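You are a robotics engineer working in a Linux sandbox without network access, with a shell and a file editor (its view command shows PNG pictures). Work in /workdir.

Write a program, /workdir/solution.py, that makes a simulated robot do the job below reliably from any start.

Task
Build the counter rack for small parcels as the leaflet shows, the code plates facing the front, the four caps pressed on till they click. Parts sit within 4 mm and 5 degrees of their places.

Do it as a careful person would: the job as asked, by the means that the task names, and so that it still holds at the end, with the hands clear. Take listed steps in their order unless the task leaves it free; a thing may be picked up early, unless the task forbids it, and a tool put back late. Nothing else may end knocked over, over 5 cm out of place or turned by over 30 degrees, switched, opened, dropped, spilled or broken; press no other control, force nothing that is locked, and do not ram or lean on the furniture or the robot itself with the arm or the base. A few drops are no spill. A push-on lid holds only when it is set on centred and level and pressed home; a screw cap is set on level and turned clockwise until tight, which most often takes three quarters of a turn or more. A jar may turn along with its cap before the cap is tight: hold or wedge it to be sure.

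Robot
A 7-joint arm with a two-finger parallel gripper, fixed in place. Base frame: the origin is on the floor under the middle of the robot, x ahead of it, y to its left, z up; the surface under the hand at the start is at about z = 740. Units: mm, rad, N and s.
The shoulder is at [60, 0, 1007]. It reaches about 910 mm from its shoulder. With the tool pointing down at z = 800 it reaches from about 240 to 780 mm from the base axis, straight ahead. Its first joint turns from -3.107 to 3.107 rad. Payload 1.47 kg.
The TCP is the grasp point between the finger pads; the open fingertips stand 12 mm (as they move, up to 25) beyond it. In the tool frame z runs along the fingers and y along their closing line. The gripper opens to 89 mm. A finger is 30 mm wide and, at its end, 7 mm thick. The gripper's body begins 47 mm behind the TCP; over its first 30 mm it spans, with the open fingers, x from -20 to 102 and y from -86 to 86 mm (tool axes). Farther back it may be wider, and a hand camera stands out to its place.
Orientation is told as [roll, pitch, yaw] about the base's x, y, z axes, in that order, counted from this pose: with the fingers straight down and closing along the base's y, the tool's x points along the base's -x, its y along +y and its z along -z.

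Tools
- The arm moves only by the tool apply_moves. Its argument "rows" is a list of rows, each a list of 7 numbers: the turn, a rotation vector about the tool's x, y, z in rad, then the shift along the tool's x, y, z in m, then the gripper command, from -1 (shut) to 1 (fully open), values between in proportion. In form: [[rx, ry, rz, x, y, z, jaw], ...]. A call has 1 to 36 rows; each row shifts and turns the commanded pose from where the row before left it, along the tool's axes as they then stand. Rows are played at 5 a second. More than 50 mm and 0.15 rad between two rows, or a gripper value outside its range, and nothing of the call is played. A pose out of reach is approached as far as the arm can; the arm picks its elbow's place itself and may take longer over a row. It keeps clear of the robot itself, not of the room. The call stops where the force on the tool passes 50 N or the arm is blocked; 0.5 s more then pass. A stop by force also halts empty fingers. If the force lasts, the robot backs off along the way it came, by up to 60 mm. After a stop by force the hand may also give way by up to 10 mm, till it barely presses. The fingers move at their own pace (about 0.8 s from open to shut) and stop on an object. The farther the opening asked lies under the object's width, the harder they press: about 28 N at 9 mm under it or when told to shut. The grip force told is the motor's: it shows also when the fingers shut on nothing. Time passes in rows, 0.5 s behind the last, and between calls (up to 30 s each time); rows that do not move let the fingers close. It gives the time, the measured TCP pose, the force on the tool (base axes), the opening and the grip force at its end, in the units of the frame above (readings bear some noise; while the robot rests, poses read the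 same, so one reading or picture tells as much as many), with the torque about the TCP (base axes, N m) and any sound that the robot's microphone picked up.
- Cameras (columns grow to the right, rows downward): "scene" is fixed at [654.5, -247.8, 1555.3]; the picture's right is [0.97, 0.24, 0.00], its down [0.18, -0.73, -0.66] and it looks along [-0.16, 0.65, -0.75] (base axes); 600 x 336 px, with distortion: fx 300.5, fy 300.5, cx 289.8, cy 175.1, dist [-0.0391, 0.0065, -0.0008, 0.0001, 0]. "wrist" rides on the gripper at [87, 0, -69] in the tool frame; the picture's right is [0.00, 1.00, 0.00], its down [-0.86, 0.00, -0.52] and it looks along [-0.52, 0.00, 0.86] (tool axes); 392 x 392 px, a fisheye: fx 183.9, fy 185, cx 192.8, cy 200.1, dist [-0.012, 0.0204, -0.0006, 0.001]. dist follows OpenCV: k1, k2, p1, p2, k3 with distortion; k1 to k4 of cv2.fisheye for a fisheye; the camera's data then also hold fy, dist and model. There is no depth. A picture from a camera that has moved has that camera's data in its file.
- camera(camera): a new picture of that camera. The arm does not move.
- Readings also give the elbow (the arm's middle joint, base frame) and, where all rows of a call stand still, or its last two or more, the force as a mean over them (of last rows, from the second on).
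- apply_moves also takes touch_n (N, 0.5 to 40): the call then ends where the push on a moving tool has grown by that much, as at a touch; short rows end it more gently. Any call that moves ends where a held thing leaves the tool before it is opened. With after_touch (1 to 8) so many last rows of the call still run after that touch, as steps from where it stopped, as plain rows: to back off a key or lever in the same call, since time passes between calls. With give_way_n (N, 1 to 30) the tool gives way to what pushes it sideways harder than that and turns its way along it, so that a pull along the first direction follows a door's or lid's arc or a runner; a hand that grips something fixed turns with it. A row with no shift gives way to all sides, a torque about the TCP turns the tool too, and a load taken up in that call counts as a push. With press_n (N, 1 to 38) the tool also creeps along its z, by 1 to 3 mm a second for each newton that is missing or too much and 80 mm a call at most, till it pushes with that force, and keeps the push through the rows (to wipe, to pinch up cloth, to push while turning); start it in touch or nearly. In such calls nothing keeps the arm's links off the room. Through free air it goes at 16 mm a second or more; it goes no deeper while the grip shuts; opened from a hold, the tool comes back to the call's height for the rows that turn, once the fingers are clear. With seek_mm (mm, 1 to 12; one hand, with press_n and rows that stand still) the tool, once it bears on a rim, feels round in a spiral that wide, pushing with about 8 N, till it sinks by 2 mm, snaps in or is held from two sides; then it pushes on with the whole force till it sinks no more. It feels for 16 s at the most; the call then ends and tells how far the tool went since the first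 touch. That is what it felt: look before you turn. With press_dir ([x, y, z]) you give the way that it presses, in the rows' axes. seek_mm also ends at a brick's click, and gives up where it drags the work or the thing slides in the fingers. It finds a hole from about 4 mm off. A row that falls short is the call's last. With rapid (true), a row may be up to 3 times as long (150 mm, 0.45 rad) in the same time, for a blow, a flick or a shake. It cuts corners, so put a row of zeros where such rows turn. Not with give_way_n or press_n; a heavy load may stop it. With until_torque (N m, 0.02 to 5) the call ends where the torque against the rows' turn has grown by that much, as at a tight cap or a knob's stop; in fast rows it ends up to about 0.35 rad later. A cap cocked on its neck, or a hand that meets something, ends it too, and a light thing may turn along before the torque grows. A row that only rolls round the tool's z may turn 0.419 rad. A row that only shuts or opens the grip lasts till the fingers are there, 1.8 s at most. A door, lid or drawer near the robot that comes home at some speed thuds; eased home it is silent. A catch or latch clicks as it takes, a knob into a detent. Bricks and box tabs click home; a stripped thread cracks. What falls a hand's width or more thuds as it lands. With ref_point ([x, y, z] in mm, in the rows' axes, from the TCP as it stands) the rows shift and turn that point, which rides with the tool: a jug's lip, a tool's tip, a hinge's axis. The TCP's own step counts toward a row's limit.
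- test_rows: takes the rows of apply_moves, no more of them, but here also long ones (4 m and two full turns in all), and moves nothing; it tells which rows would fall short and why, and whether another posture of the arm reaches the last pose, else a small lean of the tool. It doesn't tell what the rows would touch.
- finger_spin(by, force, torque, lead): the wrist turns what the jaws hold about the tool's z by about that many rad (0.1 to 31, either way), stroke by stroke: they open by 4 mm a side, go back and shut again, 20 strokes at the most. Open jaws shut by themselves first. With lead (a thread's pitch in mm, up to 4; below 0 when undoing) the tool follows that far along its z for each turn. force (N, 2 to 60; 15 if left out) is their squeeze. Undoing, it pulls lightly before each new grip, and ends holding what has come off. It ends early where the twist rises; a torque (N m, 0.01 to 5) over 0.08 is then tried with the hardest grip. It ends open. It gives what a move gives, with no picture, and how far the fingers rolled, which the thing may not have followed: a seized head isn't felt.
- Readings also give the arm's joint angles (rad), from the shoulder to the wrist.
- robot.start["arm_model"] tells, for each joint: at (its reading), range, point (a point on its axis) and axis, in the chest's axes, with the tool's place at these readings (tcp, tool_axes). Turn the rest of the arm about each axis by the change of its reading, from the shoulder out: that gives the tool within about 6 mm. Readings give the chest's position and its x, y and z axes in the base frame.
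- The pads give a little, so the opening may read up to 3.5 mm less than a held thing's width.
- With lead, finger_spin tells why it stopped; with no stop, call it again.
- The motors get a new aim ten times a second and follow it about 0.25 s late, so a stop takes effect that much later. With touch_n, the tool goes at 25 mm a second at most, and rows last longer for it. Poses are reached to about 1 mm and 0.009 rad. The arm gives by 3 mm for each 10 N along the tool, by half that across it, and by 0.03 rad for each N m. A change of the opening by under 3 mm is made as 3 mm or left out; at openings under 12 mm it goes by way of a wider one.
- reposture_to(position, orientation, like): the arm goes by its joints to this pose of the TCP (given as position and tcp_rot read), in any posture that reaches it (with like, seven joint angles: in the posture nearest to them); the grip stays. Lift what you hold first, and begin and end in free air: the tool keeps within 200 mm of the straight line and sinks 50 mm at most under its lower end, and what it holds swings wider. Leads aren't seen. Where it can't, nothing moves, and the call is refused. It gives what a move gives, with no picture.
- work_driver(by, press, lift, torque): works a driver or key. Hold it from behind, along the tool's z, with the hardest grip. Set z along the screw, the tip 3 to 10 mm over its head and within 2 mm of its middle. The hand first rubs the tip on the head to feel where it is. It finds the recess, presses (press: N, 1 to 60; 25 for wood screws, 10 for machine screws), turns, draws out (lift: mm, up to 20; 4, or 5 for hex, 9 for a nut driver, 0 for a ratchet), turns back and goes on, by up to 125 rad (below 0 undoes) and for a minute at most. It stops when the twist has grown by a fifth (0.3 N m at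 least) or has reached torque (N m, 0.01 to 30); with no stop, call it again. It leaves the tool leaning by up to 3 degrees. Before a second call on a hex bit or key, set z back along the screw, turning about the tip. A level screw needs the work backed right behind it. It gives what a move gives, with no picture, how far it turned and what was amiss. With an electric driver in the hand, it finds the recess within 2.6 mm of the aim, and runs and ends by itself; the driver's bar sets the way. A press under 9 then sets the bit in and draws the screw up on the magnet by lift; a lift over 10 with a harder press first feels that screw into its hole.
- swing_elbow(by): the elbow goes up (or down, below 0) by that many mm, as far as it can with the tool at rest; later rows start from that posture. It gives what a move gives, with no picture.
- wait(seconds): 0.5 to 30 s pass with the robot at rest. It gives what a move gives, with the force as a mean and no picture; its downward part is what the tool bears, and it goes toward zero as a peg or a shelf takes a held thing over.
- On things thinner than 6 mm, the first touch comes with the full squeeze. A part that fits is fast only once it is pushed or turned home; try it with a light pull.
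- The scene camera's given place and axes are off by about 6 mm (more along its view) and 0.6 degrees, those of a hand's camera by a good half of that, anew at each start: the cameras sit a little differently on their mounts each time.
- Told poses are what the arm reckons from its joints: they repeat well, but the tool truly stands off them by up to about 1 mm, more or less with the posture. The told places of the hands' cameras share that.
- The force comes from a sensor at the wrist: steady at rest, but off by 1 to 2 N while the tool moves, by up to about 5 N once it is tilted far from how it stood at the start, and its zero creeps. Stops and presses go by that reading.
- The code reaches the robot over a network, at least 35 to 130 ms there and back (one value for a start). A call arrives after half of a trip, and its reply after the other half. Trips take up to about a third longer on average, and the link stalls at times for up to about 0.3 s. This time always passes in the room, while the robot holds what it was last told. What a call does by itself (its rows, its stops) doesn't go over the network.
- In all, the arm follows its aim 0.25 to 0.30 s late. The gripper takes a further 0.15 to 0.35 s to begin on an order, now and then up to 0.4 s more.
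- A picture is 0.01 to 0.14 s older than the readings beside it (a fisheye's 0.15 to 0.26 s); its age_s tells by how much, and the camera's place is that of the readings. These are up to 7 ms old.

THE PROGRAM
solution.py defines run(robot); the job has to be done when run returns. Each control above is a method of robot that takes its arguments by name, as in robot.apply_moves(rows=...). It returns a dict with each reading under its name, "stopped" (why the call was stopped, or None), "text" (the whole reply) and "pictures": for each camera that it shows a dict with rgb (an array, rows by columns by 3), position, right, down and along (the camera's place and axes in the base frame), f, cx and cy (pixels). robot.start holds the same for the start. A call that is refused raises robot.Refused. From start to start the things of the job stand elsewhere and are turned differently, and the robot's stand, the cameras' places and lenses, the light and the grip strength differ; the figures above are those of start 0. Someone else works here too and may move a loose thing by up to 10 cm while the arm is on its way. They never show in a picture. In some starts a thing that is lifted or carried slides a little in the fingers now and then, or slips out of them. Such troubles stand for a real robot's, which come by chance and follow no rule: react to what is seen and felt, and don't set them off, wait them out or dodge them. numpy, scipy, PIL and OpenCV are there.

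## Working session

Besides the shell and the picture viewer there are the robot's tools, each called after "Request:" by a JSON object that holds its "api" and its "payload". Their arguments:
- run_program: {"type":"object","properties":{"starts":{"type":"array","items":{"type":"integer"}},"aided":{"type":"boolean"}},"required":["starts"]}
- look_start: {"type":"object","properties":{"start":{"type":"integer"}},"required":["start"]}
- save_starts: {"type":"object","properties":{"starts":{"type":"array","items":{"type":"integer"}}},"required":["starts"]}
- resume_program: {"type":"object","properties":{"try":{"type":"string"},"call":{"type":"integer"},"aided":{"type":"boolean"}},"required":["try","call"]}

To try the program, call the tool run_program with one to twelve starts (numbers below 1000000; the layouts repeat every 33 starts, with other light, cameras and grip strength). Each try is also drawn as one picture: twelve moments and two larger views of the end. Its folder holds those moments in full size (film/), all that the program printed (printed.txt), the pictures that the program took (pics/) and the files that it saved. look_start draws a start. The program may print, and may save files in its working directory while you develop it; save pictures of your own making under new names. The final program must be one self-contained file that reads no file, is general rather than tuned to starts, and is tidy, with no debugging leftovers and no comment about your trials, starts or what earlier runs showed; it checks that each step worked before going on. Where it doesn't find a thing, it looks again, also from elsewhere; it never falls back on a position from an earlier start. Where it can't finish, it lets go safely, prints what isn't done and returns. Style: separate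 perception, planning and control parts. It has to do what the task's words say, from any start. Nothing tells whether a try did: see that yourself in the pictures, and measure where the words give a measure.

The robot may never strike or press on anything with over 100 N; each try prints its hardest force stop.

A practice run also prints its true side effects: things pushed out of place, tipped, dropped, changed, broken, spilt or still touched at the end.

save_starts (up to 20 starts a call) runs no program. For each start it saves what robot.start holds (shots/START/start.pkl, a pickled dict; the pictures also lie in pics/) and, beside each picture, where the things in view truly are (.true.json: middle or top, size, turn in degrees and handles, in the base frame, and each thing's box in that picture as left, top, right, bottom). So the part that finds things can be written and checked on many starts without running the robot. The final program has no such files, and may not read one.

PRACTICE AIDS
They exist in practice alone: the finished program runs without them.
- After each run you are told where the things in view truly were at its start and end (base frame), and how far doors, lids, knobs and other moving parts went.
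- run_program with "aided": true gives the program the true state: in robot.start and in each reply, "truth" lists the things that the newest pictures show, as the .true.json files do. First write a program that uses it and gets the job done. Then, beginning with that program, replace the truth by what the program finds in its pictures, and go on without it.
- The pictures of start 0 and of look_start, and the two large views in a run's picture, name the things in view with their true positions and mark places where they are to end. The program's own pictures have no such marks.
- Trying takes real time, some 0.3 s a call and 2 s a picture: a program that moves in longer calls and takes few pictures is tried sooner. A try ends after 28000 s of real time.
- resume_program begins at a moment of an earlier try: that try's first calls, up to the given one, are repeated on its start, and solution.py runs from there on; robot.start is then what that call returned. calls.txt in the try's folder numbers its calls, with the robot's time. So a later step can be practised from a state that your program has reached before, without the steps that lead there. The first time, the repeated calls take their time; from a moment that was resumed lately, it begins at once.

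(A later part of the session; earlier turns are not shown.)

Request:
{"api": "run_program", "payload": {"starts": [4,5,8]}}

```text
start 4: the program ran to its end; ended at 742 s after 381 calls; force stops 0; side effects: none; picture: runs/021_start4/film.png
truly, at the start (base frame, mm): rack base middle [438.0, 385.0, 762.0], turned -43.0 degrees; rack post middle [308.0, 609.0, 833.0], turned -45.0 degrees; rack post middle [344.0, 572.0, 833.0], turned -45.0 degrees; rack post middle [268.0, 569.0, 833.0], turned -45.0 degrees; rack post middle [305.0, 532.0, 833.0], turned -45.0 degrees; front beam middle [235.0, 259.0, 753.0], turned -54.0 degrees; rear beam middle [329.0, 297.0, 753.0], turned -55.0 degrees; shelf panel middle [143.0, 489.0, 764.0], turned 45.0 degrees; wire back middle [83.0, 615.0, 766.0], turned 60.0 degrees; shelf divider middle [593.0, 242.0, 768.0], turned -45.0 degrees; shelf divider middle [621.0, 214.0, 768.0], turned -45.0 degrees; shelf divider middle [649.0, 185.0, 768.0], turned -45.0 degrees; shelf divider middle [677.0, 157.0, 768.0], turned -45.0 degrees; shelf divider middle [706.0, 129.0, 768.0], turned -45.0 degrees; code plate middle [531.0, 141.0, 763.0], turned -45.0 degrees; code plate middle [605.0, 67.0, 763.0], turned -45.0 degrees
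truly, at the end (base frame, mm): rack base middle [438.0, 385.0, 762.0], turned -43.0 degrees; rack post middle [571.0, 345.0, 843.0], turned -43.0 degrees; rack post middle [389.0, 515.0, 843.0], turned -43.0 degrees; rack post middle [486.0, 254.0, 843.0], turned -43.0 degrees; rack post middle [304.0, 425.0, 843.0], turned -43.0 degrees; front beam middle [394.0, 338.0, 853.0], turned -43.0 degrees; rear beam middle [480.0, 430.0, 853.0], turned 137.0 degrees; shelf panel middle [438.0, 385.0, 865.0], turned -43.0 degrees; wire back middle [480.0, 430.0, 892.0], turned -43.0 degrees; shelf divider middle [437.0, 384.0, 779.0], turned -43.0 degrees; shelf divider middle [478.0, 346.0, 779.0], turned -43.0 degrees; shelf divider middle [411.0, 411.0, 887.0], turned -43.0 degrees; shelf divider middle [466.0, 359.0, 887.0], turned -43.0 degrees; code plate middle [388.0, 331.0, 774.0], turned -43.0 degrees; code plate middle [388.0, 331.0, 861.0], turned -43.0 degrees; post cap middle [571.0, 345.0, 928.0], turned -43.0 degrees
seated 19 calls 382 cpu 134 troubles ['slid divider 5', 'cap did not come between the fingers']

start 5: the program ran to its end; ended at 832 s after 423 calls; force stops 0; side effects: none; picture: runs/021_start5/film.png
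truly, at the start (base frame, mm): rack base middle [489.0, 418.0, 762.0], turned -46.0 degrees; rack post middle [343.0, 644.0, 833.0], turned -45.0 degrees; rack post middle [380.0, 607.0, 833.0], turned -45.0 degrees; rack post middle [303.0, 605.0, 833.0], turned -45.0 degrees; rack post middle [340.0, 568.0, 833.0], turned -45.0 degrees; front beam middle [353.0, 248.0, 753.0], turned -39.0 degrees; rear beam middle [416.0, 304.0, 753.0], turned 132.0 degrees; shelf panel middle [199.0, 508.0, 764.0], turned -131.0 degrees; wire back middle [66.0, 649.0, 766.0], turned -130.0 degrees; shelf divider middle [628.0, 277.0, 768.0], turned -45.0 degrees; shelf divider middle [656.0, 249.0, 768.0], turned -45.0 degrees; shelf divider middle [684.0, 221.0, 768.0], turned -45.0 degrees; shelf divider middle [713.0, 192.0, 768.0], turned -45.0 degrees; shelf divider middle [741.0, 164.0, 768.0], turned -45.0 degrees; code plate middle [566.0, 176.0, 763.0], turned -45.0 degrees; code plate middle [640.0, 103.0, 763.0], turned -45.0 degrees
truly, at the end (base frame, mm): rack base middle [489.0, 418.0, 762.0], turned -46.0 degrees; rack post middle [620.0, 371.0, 843.0], turned -46.0 degrees; rack post middle [446.0, 550.0, 843.0], turned -46.0 degrees; rack post middle [531.0, 285.0, 843.0], turned -46.0 degrees; rack post middle [357.0, 464.0, 843.0], turned -46.0 degrees; front beam middle [443.0, 373.0, 853.0], turned -46.0 degrees; rear beam middle [533.0, 461.0, 853.0], turned 134.0 degrees; shelf panel middle [489.0, 418.0, 865.0], turned 134.0 degrees; wire back middle [533.0, 461.0, 892.0], turned 134.0 degrees; shelf divider middle [462.0, 445.0, 887.0], turned -46.0 degrees; shelf divider middle [516.0, 391.0, 887.0], turned -46.0 degrees; code plate middle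 [436.0, 366.0, 774.0], turned -46.0 degrees; code plate middle [435.0, 367.0, 861.0], turned 134.0 degrees; post cap middle [357.0, 464.0, 928.0], turned -46.0 degrees; post cap middle [446.0, 550.0, 928.0], turned 44.0 degrees; post cap middle [620.0, 371.0, 928.0], turned -46.0 degrees
seated 19 calls 424 cpu 136 troubles ['slid green code plate 12', 'slid divider 3', 'slid post 25', 'purple code plate slipped out of the fin', 'slid divider 3']

start 8: the program ran to its end; ended at 865 s after 438 calls; force stops 0; side effects: none; picture: runs/021_start8/film.png
truly, at the start (base frame, mm): rack base middle [549.0, 387.0, 762.0], turned -43.0 degrees; rack post middle [378.0, 609.0, 833.0], turned -45.0 degrees; rack post middle [415.0, 572.0, 833.0], turned -45.0 degrees; rack post middle [339.0, 569.0, 833.0], turned -45.0 degrees; rack post middle [375.0, 532.0, 833.0], turned -45.0 degrees; front beam middle [350.0, 221.0, 753.0], turned -35.0 degrees; rear beam middle [362.0, 338.0, 753.0], turned 142.0 degrees; shelf panel middle [214.0, 489.0, 764.0], turned 45.0 degrees; wire back middle [210.0, 641.0, 766.0], turned 34.0 degrees; shelf divider middle [663.0, 242.0, 768.0], turned -45.0 degrees; shelf divider middle [692.0, 214.0, 768.0], turned -45.0 degrees; shelf divider middle [720.0, 185.0, 768.0], turned -45.0 degrees; shelf divider middle [748.0, 157.0, 768.0], turned -45.0 degrees; shelf divider middle [776.0, 129.0, 768.0], turned -45.0 degrees; code plate middle [602.0, 141.0, 763.0], turned -45.0 degrees; code plate middle [675.0, 67.0, 763.0], turned -45.0 degrees
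truly, at the end (base frame, mm): rack base middle [540.0, 376.0, 762.0], turned -43.0 degrees; rack post middle [673.0, 336.0, 843.0], turned -44.0 degrees; rack post middle [490.0, 506.0, 843.0], turned -43.0 degrees; rack post middle [589.0, 245.0, 843.0], turned -43.0 degrees; rack post middle [406.0, 416.0, 843.0], turned -43.0 degrees; front beam middle [496.0, 329.0, 853.0], turned -43.0 degrees; rear beam middle [582.0, 421.0, 853.0], turned 137.0 degrees; shelf panel middle [540.0, 376.0, 865.0], turned -43.0 degrees; wire back middle [582.0, 421.0, 892.0], turned -43.0 degrees; shelf divider middle [499.0, 414.0, 779.0], turned -43.0 degrees; shelf divider middle [540.0, 377.0, 779.0], turned -43.0 degrees; shelf divider middle [580.0, 337.0, 779.0], turned -43.0 degrees; shelf divider middle [512.0, 402.0, 887.0], turned -43.0 degrees; shelf divider middle [568.0, 350.0, 887.0], turned -43.0 degrees; code plate middle [489.0, 322.0, 774.0], turned -43.0 degrees; code plate middle [491.0, 323.0, 861.0], turned -43.0 degrees
seated 18 calls 439 cpu 165 troubles ['divider slipped out of the fingers', 'slid divider 3', 'divider does not sit where it was put', 'slid post 25', 'cap slipped out of the fingers', 'e is no free way for the arm', 'e is no free way for the arm', 'e is no free way for the arm', 'e is no free way for the arm', 'e is no free way for the arm', 'e is no free way for the arm', 'e is no free way for the arm']
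```

```bash
cd /workdir && ls -la src dev runs | head -100 && wc -l src/*
```

```text
dev:
total 12696
drwxr-xr-x 2 agent agent    4096 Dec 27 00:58 .
drwxr-xr-x 9 agent agent    4096 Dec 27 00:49 ..
-rw-r--r-- 1 agent agent  110607 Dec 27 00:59 _all.py
-rw-r--r-- 1 agent agent    5605 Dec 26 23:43 _res.py
-rw-r--r-- 1 agent agent 1205172 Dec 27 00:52 a.png
-rw-r--r-- 1 agent agent    1354 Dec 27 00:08 aid.py
-rw-r--r-- 1 agent agent 1020667 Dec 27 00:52 b.png
-rw-r--r-- 1 agent agent 3477153 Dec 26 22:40 c.png
-rw-r--r-- 1 agent agent    2976 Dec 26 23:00 common.py
-rw-r--r-- 1 agent agent 3416552 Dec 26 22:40 d.png
-rw-r--r-- 1 agent agent    7176 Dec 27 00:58 dbg.py
-rw-r--r-- 1 agent agent 3523073 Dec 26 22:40 e.png
-rw-r--r-- 1 agent agent     815 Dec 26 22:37 e1.py
-rw-r--r-- 1 agent agent    1731 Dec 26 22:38 e2.py
-rw-r--r-- 1 agent agent    2050 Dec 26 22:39 e3.py
-rw-r--r-- 1 agent agent    3350 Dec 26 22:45 e4.py
-rw-r--r-- 1 agent agent    3259 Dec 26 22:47 e5.py
-rw-r--r-- 1 agent agent     783 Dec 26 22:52 e6.py
-rw-r--r-- 1 agent agent    1635 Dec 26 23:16 e7.py
-rw-r--r-- 1 agent agent     229 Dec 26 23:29 ed.py
-rw-r--r-- 1 agent agent    3082 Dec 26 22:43 fit1.pkl
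-rw-r--r-- 1 agent agent     934 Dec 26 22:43 fit1.py
-rw-r--r-- 1 agent agent    7519 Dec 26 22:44 fit2.pkl
-rw-r--r-- 1 agent agent    1433 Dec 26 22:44 fit2.py
-rw-r--r-- 1 agent agent    1570 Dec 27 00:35 h1.py
-rw-r--r-- 1 agent agent     480 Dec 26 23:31 l1.py
-rwxr-xr-x 1 agent agent     412 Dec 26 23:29 lg.sh
-rw-r--r-- 1 agent agent    4989 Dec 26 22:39 lib.py
-rw-r--r-- 1 agent agent     600 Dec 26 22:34 m.py
-rw-r--r-- 1 agent agent     605 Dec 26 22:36 m2.py
-rwxr-xr-x 1 agent agent      90 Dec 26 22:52 mk.sh
-rw-r--r-- 1 agent agent    5020 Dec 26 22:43 model.py
-rw-r--r-- 1 agent agent    1595 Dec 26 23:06 p1.py
-rw-r--r-- 1 agent agent    1003 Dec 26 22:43 params.py
-rw-r--r-- 1 agent agent    2602 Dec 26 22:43 pshapes.py
-rw-r--r-- 1 agent agent     638 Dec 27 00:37 q.py
-rw-r--r-- 1 agent agent     370 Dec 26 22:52 rec.py
-rw-r--r-- 1 agent agent     614 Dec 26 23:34 res.py
-rw-r--r-- 1 agent agent     271 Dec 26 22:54 s1.py
-rw-r--r-- 1 agent agent    1142 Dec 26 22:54 s2.py
-rw-r--r-- 1 agent agent    1422 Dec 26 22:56 s3.py
-rw-r--r-- 1 agent agent     727 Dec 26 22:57 s4.py
-rw-r--r-- 1 agent agent    1197 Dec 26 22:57 s5.py
-rw-r--r-- 1 agent agent     965 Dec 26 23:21 s6.py
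-rw-r--r-- 1 agent agent    1055 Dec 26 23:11 show.py
-rw-r--r-- 1 agent agent    1221 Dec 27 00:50 t_hunt.py
-rw-r--r-- 1 agent agent    2124 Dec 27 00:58 t_plan.py
-rw-r--r-- 1 agent agent     849 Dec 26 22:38 v1.py
-rw-r--r-- 1 agent agent     575 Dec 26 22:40 v2.py
-rw-r--r-- 1 agent agent    1321 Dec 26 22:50 v3.py
-rw-r--r-- 1 agent agent    1653 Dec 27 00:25 x1.py
-rw-r--r-- 1 agent agent     442 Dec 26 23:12 z1.py
-rw-r--r-- 1 agent agent     516 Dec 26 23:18 z2.py
-rw-r--r-- 1 agent agent     835 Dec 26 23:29 z3.py
-rw-r--r-- 1 agent agent     430 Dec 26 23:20 z4.py
-rw-r--r-- 1 agent agent     868 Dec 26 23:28 z5.py
-rw-r--r-- 1 agent agent    1149 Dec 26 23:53 z6.py

runs:
total 184
drwxr-xr-x 46 agent agent 4096 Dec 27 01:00 .
drwxr-xr-x  9 agent agent 4096 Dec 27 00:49 ..
drwxr-xr-x  3 agent agent 4096 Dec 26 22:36 003_start27
drwxr-xr-x  4 agent agent 4096 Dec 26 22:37 004_start0
drwxr-xr-x  4 agent agent 4096 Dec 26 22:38 005_start0
drwxr-xr-x  4 agent agent 4096 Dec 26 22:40 006_start0
drwxr-xr-x  4 agent agent 4096 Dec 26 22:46 007_start0
drwxr-xr-x  4 agent agent 4096 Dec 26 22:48 008_start0
drwxr-xr-x  4 agent agent 4096 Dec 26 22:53 009_start1
drwxr-xr-x  4 agent agent 4096 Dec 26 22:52 009_start11
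drwxr-xr-x  4 agent agent 4096 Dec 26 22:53 009_start12
drwxr-xr-x  4 agent agent 4096 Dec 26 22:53 009_start13
drwxr-xr-x  4 agent agent 4096 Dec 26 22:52 009_start19
drwxr-xr-x  4 agent agent 4096 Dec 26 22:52 009_start22
drwxr-xr-x  4 agent agent 4096 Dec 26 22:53 009_start25
drwxr-xr-x  4 agent agent 4096 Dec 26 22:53 009_start27
drwxr-xr-x  4 agent agent 4096 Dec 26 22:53 009_start28
drwxr-xr-x  4 agent agent 4096 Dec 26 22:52 009_start3
drwxr-xr-x  4 agent agent 4096 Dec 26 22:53 009_start30
drwxr-xr-x  4 agent agent 4096 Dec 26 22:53 009_start6
drwxr-xr-x  4 agent agent 4096 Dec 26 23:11 010_start0
drwxr-xr-x  3 agent agent 4096 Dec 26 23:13 011_start0
drwxr-xr-x  4 agent agent 4096 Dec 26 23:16 012_start0
drwxr-xr-x  4 agent agent 4096 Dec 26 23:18 013_start0
drwxr-xr-x  4 agent agent 4096 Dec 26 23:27 014_start0
drwxr-xr-x  4 agent agent 4096 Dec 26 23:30 015_start0
drwxr-xr-x  4 agent agent 4096 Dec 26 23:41 016_start0
drwxr-xr-x  4 agent agent 4096 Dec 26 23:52 017_start0
drwxr-xr-x  4 agent agent 4096 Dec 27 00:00 018_start2
drwxr-xr-x  4 agent agent 4096 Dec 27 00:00 018_start4
drwxr-xr-x  4 agent agent 4096 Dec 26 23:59 018_start5
drwxr-xr-x  4 agent agent 4096 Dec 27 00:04 018_start7
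drwxr-xr-x  4 agent agent 4096 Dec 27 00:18 019_start1
drwxr-xr-x  4 agent agent 4096 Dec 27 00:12 019_start10
drwxr-xr-x  4 agent agent 4096 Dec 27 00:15 019_start2
drwxr-xr-x  4 agent agent 4096 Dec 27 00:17 019_start3
drwxr-xr-x  4 agent agent 4096 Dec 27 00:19 019_start4
drwxr-xr-x  4 agent agent 4096 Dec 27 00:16 019_start5
   193 src/10_geometry.py
   223 src/20_parts.py
   185 src/30_camera.py
   110 src/35_fit.py
   116 src/40_search.py
   160 src/42_hunt.py
   181 src/45_scene.py
    59 src/50_kinematics.py
    60 src/55_steps.py
   245 src/60_planner.py
   110 src/65_layout.py
    84 src/70_arm.py
   439 src/80_job.py
  2165 total
```

```bash
cd /workdir && cat src/80_job*
```

```text
# ======================================================================================
# Control: the job
# ======================================================================================


class Trouble(Exception):
    """A step did not go as planned."""


class Job:
    """Builds the rack, step by step."""

    TURNS_PER_STEP = 16
    FOUND_MERIT = 0.5

    def __init__(self, robot):
        self.arm = Arm(robot)
        self.planner = Planner(Kinematics(robot.start))
        self.scene = Scene()
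        self.layout = Layout(self.planner, self.scene)
        self.steps, self.strays = [], []
        self.held = self.grasp = None
        self.plates_read = self.parts_found = self.surveyed = False
        self.overviews = self.failed_puts = 0

    @property
    def base(self):
        return self.scene.of(BASE)[0]

    @property
    def open_steps(self):
        return [step for step in self.steps if not step.part]

    # ---- moving -------------------------------------------------------------------------

    def hand_points(self, sag=0.0):
        """Points all over the hand and what it holds, also as that would hang after a slide."""
        points = hand_shape(round(max(self.arm.opening, self.arm.jaw))).skin
        if not self.held:
            return points
        held = apply(self.held.pose, self.held.shape.skin)
        return np.r_[points, held, held - sag * self.arm.aim[2, :3]]

    def feel(self, tools, **options):
        """Moves, and makes sure that the part is still in the hand; returns why the arm stopped, or None."""
        stopped = self.arm.follow(tools, **options)
        if self.held and (self.arm.opening < self.grasp.grip.width / 2 or "left the tool" in (stopped or "")):
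            lost, self.held = self.held, None
            self.scene.lose(lost, apply(self.arm.tool, lost.middle))
            self.arm.set_jaw(self.grasp.opening)
            self.arm.follow([shifted(self.arm.aim, Z * 50)], step=12)
            raise Trouble(f"the {lost.kind.name} slipped out of the fingers")
        return stopped

    def move(self, tools, **options):
        stopped = self.feel(tools, **options)
        if stopped:
            raise Trouble(f"the arm was stopped: {stopped}")

    def travel(self, goal, room=None):
        """Goes to the goal, or to where it has that much room over it; if it can, high enough for a part to slide."""
        self.arm.raise_elbow()
        for sag in (min(self.grasp.depth, 25), 0) if self.held else (0,):
            points = self.hand_points(sag)
            end = Relief(self.scene.bodies, room).lifted(goal, points, room) if room else goal
            legs = self.planner.route(self.arm.aim, end, self.scene.bodies, points)
            if legs is not None:
                return self.move([tool for leg in legs for tool in leg + leg[-1:]])
        raise Trouble("there is no free way for the arm")

    def look_from(self, tool, room=None):
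        self.travel(tool, room)
        return self.arm.look()

    def look_round(self, point, height):
        """Pictures of a point from four sides, with the hand at least that high."""
        bearing, radius = self.planner.state(pose(point, FINGERS_DOWN))[:2]
        views = []
        for yaw in (-2.3, -0.8, 0.8, 2.3):
            with contextlib.suppress(Trouble):
                tool = self.planner.tools([bearing, np.clip(radius, 320, 620), height, np.pi + yaw, 0, 0])[0]
                views.append(self.look_from(tool, 22))
        if len(views) < 2:
            raise Trouble("the arm cannot look round there")
        return views

    def back_off(self):
        """Takes the hand, or what it holds, straight out of whatever it is near."""
        arm = self.arm
        if not self.held and self.grasp and arm.jaw == 0:
            arm.set_jaw(self.grasp.opening)
        way = Z if self.held else -arm.aim[:3, 2]
        lift = np.clip(8 - Relief(self.scene.bodies, 4).clearance(arm.aim, self.hand_points()), 0, 110 if self.held else 50)
        self.feel([shifted(arm.aim, way * lift)], step=10)

    # ---- finding ------------------------------------------------------------------------

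    def overview(self):
        """Pictures straight down from an arc over the table; each overview takes another arc than the last."""
        radius, height, lead = ((500, 1150, 0), (560, 1120, 10), (440, 1170, -10))[self.overviews % 3]
        self.overviews += 1
        bearings = np.radians(np.array([-28, 2, 32, 60, 88]) + lead)
        if self.planner.kinematics.bearing(self.arm.aim) > bearings[2]:
            bearings = bearings[::-1]
        tools = self.planner.tools([[bearing, radius, height, np.pi / 2, 0.54, 0] for bearing in bearings])
        return [self.look_from(tool @ pose(-CAMERA_MOUNT[:3, 3])) for tool in tools]

    def survey(self):
        """Finds everything on the table afresh."""
        scene = self.scene
        if not self.held:
            self.arm.jaw = MAX_OPENING
        top = TopMap(self.overview(), scene.table)
        for kind in scene.find_holders(top):
            if not scene.of(kind):
                raise Trouble(f"the {kind.name} was not found")
        scene.table = top.table
        if not self.steps:
            top = TopMap(top.views + self.calibrate(top.views), scene.table)
            scene.find_holders(top)
            self.steps = leaflet_steps(self.base)
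        if not self.plates_read:
            self.read_plates()
        if self.parts_found:
            scene.confirm_loose(top)
        else:
            scene.find_parts(top)
        self.parts_found = True
        for kind in scene.missing() if not self.held else ():
            self.hunt(kind, top.views)

    def calibrate(self, overview):
        """Looks at the base from all round to learn the camera's mount and which side is the front."""
        base, around = self.base, self.scene.without(self.base)
        views = self.look_round(base.middle, 860)
        calibrate(views + nearest_views(overview, base), around, base)
        sides = [Body(BASE, base.pose @ side) for side in (np.eye(4), HALF_TURN)]
        base.pose = max(sides, key=lambda side: fit(views, around, [Freedom([side], STANDING)])[0]).pose
        calibrate(views + nearest_views(overview, base), around, base)
        if min(fit([view], around, [Freedom([Body(BASE, base.pose)], SETTLED)])[0] for view in views) < GOOD_SHARE:
            self.arm.mount[:] = 0
            raise Trouble("the base is not where it was seen")
        return views

    def read_plates(self):
        """Looks at the faces of the code plates in the tray."""
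        tray = self.scene.of(TRAY)[0]
        tools = [tray.pose @ flat_pose(0, TRAY_POCKETS[0][1], 130, yaw) @ pose(rotation=FINGERS_DOWN)
                 for yaw in (QUARTER, -QUARTER)]
        view = self.look_from(tools[self.planner.strain(tools).argmin()])
        if not (self.scene.track([view], tray) and self.scene.read_plates(view, tray)):
            raise Trouble("the code plates were not made out")
        self.plates_read = True

    def hunt(self, kind, overview):
        """Looks for a part that may lie anywhere and anyhow: from afar first, then from over where it was last."""
        scene, views = self.scene, overview
        around = scene.last_seen.get(kind, self.base.middle)
        places = self.layout.holder_places(Body(kind, np.eye(4))) + [step for step in self.open_steps[:1] if step.kind is kind]
        likely, tried = [place.target for place in places], []
        for radius in (220, 2000):
            for merit, guess in Hunt(views, kind, scene.bodies, scene.table).parts(around, radius, likely)[:6]:
                if merit > 0.3 and all(np.linalg.norm(guess.middle - spot) > 40 for spot in tried):
                    tried.append(guess.middle)
                    if self.examine(guess, overview, likely):
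                        return
            views = overview + self.look_round(around, 1010)

    def examine(self, guess, overview, likely):
        """Looks at a guessed part from all round; adds it to the scene and returns True if it is there."""
        scene = self.scene
        scene.bodies.append(guess)
        try:
            views = self.look_round(guess.middle, guess.middle[2] + 95)
        finally:
            scene.bodies.remove(guess)
        hunt = Hunt(views + nearest_views(overview, guess), guess.kind, scene.bodies, scene.table)
        found = hunt.parts(guess.middle, guess.shape.size / 2 + 20, likely + [guess.pose])
        merit, part = hunt.right_way_round(found[0][1]) if found else (0, None)
        if merit > self.FOUND_MERIT:
            scene.bodies.append(part)
            self.strays.append(part)
        return merit > self.FOUND_MERIT

    # ---- taking a part ------------------------------------------------------------------

    def plan(self, part, goal):
        """The grasp for the next move of a part to its goal: straight there if that can be done."""
        kind, bodies = part.kind, self.scene.bodies
        grasp = self.planner.grasp(part, kind.grips, goal, bodies)[1]
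        if grasp is None:
            rests = self.layout.rests(part) if goal in self.steps else ()
            grasp = self.planner.grasp(part, kind.grips + kind.handles, goal, bodies, rests)[1]
        if grasp is None:
            raise Trouble(f"the {kind.name} cannot be gripped where it is")
        return grasp

    def approach(self, part, goal):
        """Brings the open hand over the part and looks at it from there."""
        for _ in range(3):
            self.grasp, before = self.plan(part, goal), part.pose
            self.arm.jaw = self.grasp.opening
            if not self.scene.track([self.look_from(self.grasp.withdrawn(part.pose, Planner.HOVER))], part):
                self.doubt(part, "is not where it was seen")
            distance, angle = gap(before, part.pose)
            if distance < 5 and angle < 0.06:
                break

    def doubt(self, part, what):
        """Gives up what was known of a part, so that it is looked for anew."""
        if part.kind in KIT:
            self.scene.lose(part)
        raise Trouble(f"the {part.kind.name} {what}")

    def grip(self, part, goal):
        """Shuts the fingers on the part; round a thin one they first feel for what it lies on."""
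        self.approach(part, goal)
        arm, grasp, width = self.arm, self.grasp, self.grasp.grip.width
        tool = part.pose @ grasp.tool
        self.move([grasp.withdrawn(part.pose, 8)], step=20)
        free = not arm.follow([tool], step=5, touch_n=5) or gap(arm.tool, tool)[0] < 3.5
        if free and grasp.depth < 4:
            growth = fingertip_reach(width) - fingertip_reach(grasp.opening)
            arm.follow([tool @ pose(Z * (growth + 4))], step=1, touch_n=3)
            arm.follow([arm.aim @ pose(-Z * growth)], step=2)
        if free:
            arm.set_jaw(0)
        if not (free and max(width - 4, width / 2) < arm.opening < width + 2.5):
            self.planner.failures.append(tool)
            arm.set_jaw(grasp.opening)
            arm.follow([grasp.withdrawn(part.pose, 25)], step=10)
            self.doubt(part, "did not come between the fingers")

    def take(self, part, goal):
        """Grips and lifts the part, and sets it back if it is caught or slides to the fingertips."""
        arm = self.arm
        self.grip(part, goal)
        lift = self.planner.rise(part.shape, part.pose, Relief(self.scene.without(part), 8)) + 4
        start, part.pose = arm.aim, self.grasp.between_pads(inverse(arm.tool) @ part.pose)
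        part.held, part.carrier, self.held, self.failed_puts = True, None, part, 0
        self.strays.append(part)
        caught = self.feel([shifted(start, Z * lift)], step=12, touch_n=10)
        slid = refine_held(arm.look(), self.scene.bodies, part, self.grasp)
        if caught or slid > 3 and bite_of(part, self.grasp, -arm.tool[2, :3]) < 6:
            self.planner.failures += [start] * bool(caught)
            self.feel([start], step=5, touch_n=4)
            self.release(self.grasp.opening)
            self.doubt(part, "was caught" if caught else "slid in the fingers")

    def release(self, opening):
        """Opens the fingers and draws them back."""
        arm, grasp = self.arm, self.grasp
        if self.held:
            self.held.pose, self.held.held, self.held = arm.tool @ self.held.pose, False, None
        arm.set_jaw(opening)
        self.move([arm.aim @ pose(-Z * (grasp.depth + 25) / np.cos(grasp.tilt))], step=15)

    # ---- putting a part in a place ------------------------------------------------------

    def align(self, place, views):
        """Fits the holder and the held part in the pictures; returns the tool pose that seats the part."""
        part, bodies = self.held, self.scene.bodies
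        if place.holder and not self.scene.track(views, place.holder, STANDING):
            raise Trouble(f"the {place.holder.kind.name} is not where it was seen")
        if place.supports:
            fit(views, bodies, [Freedom([support.part], SEATED) for support in place.supports])
        part.pose = self.grasp.between_pads(part.pose)
        refine_held(views[-1], bodies, part, self.grasp)
        return place.target @ self.grasp.symmetry @ inverse(part.pose)

    def put(self, place):
        """Brings the held part over a place by sight and lowers it by feel."""
        arm, part = self.arm, self.held
        seat = place.target @ self.grasp.symmetry
        goal, rise = seat @ inverse(part.pose), self.planner.rise(part.shape, seat, Relief(self.scene.bodies, 8))
        aside = goal[:3, 1] * -np.sign(goal[:2, 1] @ goal[:2, 3]) * 30
        views = [self.look_from(shifted(goal, Z * rise + aside), 12)]
        goal = self.align(place, views)
        self.move([shifted(goal, Z * max(rise, arm.aim[2, 3] - goal[2, 3]))], step=15)
        for offset in ((0, 0), (0, 0), (0, 1.2), (0, -1.2), (1.5, 0), (-1.5, 0)):
            self.feel([shifted(goal, Z * (place.entry + 6))], step=5, touch_n=4)
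            goal = self.align(place, views + [arm.look()]) @ pose((*offset, 0))
            self.feel([shifted(goal, Z * (place.entry + 4))], step=5, touch_n=4)
            if self.lower(place, goal) or not place.holder:
                return
            self.move([shifted(arm.aim, Z * max(4, goal[2, 3] + place.entry + 6 - arm.aim[2, 3]))], step=10)
        if place in self.steps:
            raise Trouble(f"the {part.kind.name} does not go into its place")
        self.lower(place, goal)

    def lower(self, place, goal):
        """Lowers the held part by feel; returns whether it went in, allowing for a slide in the fingers."""
        arm = self.arm
        arm.heard = ""
        for force, pace in ((3, 4), (12, 2)):
            self.feel([shifted(goal, -Z * 7)], step=pace, touch_n=force)
            height = arm.tool[2, 3] - goal[2, 3]
            if height < 2 or height > place.entry - 1.5:
                break
        inside = height < np.clip(place.entry - 3, 3.5, max(3.5, self.grasp.depth))
        if inside and place.kind is CAP and place.holder and "snap" not in arm.heard:
            self.feel([shifted(goal, -Z * 25)], step=2, touch_n=22)
        return inside

    def check(self, place, part):
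        """Looks whether the part that was let go sits in its place."""
        part.pose, view = place.target @ self.grasp.symmetry, self.arm.look()
        if place in self.steps:
            rack = Freedom([self.base] + self.scene.load(self.base), SETTLED)
            seen = fit([view], self.scene.bodies, [Freedom([part], SEATED), rack])[0] > 0.3 and place.holds(part)
        else:
            part.carrier = place.holder if lean_of(part.pose) < 0.1 else None
            seen = self.scene.track([view], part)
        if not seen:
            self.doubt(part, "does not sit where it was put")

    def deliver(self):
        """Leaves the held part in the place that its grasp leads to."""
        part, place = self.held, self.grasp.place
        self.failed_puts += 1
        self.put(place)
        self.release(self.grasp.release)
        self.check(place, part)

    def park(self):
        """Leaves the held part wherever it can rest."""
        part = Body(self.held.kind, self.arm.tool @ self.held.pose)
        self.planner.redirect(self.grasp, self.layout.rests(part), self.scene.bodies)
        self.deliver()

    def press(self, step, cap):
        """Presses a cap that sits on its post with the shut fingertips, till it clicks or proves to be home."""
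        arm = self.arm
        self.grasp = grasp = self.planner.grasp(cap, CAP_TOP, step, self.scene.bodies)[1]
        if grasp is None:
            raise Trouble("the cap cannot be reached")
        arm.jaw, arm.heard, home = 0, "", step.target @ step.nearest_symmetry(cap)
        self.travel(grasp.withdrawn(home, 20))
        self.feel([shifted(home @ grasp.tool, Z * 12), shifted(home @ grasp.tool, -Z * 15)], step=2, touch_n=24)
        height = (arm.tool - home @ grasp.tool)[2, 3]
        self.move([shifted(arm.aim, Z * 30)], step=10)
        if "snap" not in arm.heard and abs(height) > 2:
            self.doubt(cap, "does not click home")

    # ---- making room --------------------------------------------------------------------

    def set_aside(self, part, seat, later):
        """Moves a part to a free place, if there is one, from which it can be taken to its seat when its turn comes."""
        place = self.layout.free_place(part, seat, later)
        if place:
            self.take(part, place)
            self.deliver()

    def make_room(self):
        """Draws the base into easy reach, and sets aside what would be out of reach when its turn comes."""
        base = self.base
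        at, blocking = self.layout.base_place(base)
        goal = Place(BASE, None, at)
        if at is not base.pose and self.planner.grasp(base, BASE.grips, goal, self.scene.bodies)[1]:
            for part in blocking:
                self.set_aside(part, *self.layout.turns(self.steps, base, at)[part])
            self.grip(base, goal)
            self.move([self.arm.aim, shifted(self.arm.aim, np.r_[(at - base.pose)[:2, 3], 0])], step=4)
            self.scene.move(base, at)
            self.release(self.grasp.release)
            if not self.scene.track([self.arm.look()], base):
                raise Trouble("the base is not where it was drawn")
        for part in self.layout.turns(self.steps, base, base.pose):
            seat, later = self.layout.turns(self.steps, base, base.pose)[part]
            if part.kind is not self.open_steps[0].kind and self.layout.awkward(part, seat, later):
                self.set_aside(part, seat, later)

    # ---- the whole job ------------------------------------------------------------------

    def choose(self, step):
        """The part for a step: one that has been handled or has strayed, or else the easiest to take."""
        spare = [part for part in self.scene.of(step.kind) if part.carrier is not self.base]
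        if not spare or step.kind in self.scene.missing() and step.kind in self.scene.last_seen:
            raise Trouble(f"a {step.kind.name} was not found")
        strays = [part for part in spare if part in self.strays]
        return strays[-1] if strays else min(
            spare, key=lambda part: np.linalg.norm(part.middle - self.base.middle) / 500
            + self.planner.grasp(part, part.kind.grips, step, self.scene.bodies)[0])

    def advance(self, step):
        """Makes one move towards a step; the step is done when its part sits in its place."""
        part = self.held or self.choose(step)
        self.arm.heard = ""
        if self.held and self.failed_puts > 1:
            self.park()
        elif self.held or not step.holds(part):
            if not self.held:
                self.take(part, step)
            self.deliver()
        if part.kind is step.kind and step.holds(part):
            if part.kind is CAP and "snap" not in self.arm.heard:
                self.press(step, part)
            step.part, step.symmetry, part.carrier = part, step.nearest_symmetry(part), self.base

    def build(self):
        """Works through the steps; after any trouble it backs off, looks at everything again and goes on."""
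        turns = collections.Counter()
        while (self.open_steps or not self.steps) and turns[len(self.open_steps)] < self.TURNS_PER_STEP:
            turns[len(self.open_steps)] += 1
            try:
                if not self.surveyed:
                    self.back_off()
                    self.survey()
                    if not self.held:
                        self.make_room()
                    self.surveyed = True
                self.advance(self.open_steps[0])
            except (Trouble, self.arm.robot.Refused) as trouble:
                print(f"Looking again: {trouble}.")
                self.surveyed = False

    def finish(self):
        """Leaves the hand empty and clear of the rack, and tells how far the job got."""
        for action in (self.back_off, lambda: self.held and self.park(), self.set_down, self.back_off,
                       lambda: self.travel(self.planner.tools([0.7, 380, 1080, np.pi, 0, 0])[0])):
            with contextlib.suppress(Trouble, self.arm.robot.Refused):
                action()
        if self.steps and not self.open_steps:
            print("The rack is built.")
        else:
            print("Not fitted: " + (", ".join(step.kind.name for step in self.open_steps) or "any part") + ".")

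    def set_down(self):
        """Lowers what the hand still holds onto whatever is under it, and lets go."""
        if self.held:
            self.feel([shifted(self.arm.aim, Z * (TABLE_Z - self.arm.aim[2, 3]))], step=5, touch_n=4)
            self.release(self.grasp.opening)


def run(robot):
    job = Job(robot)
    job.build()
    job.finish()
```

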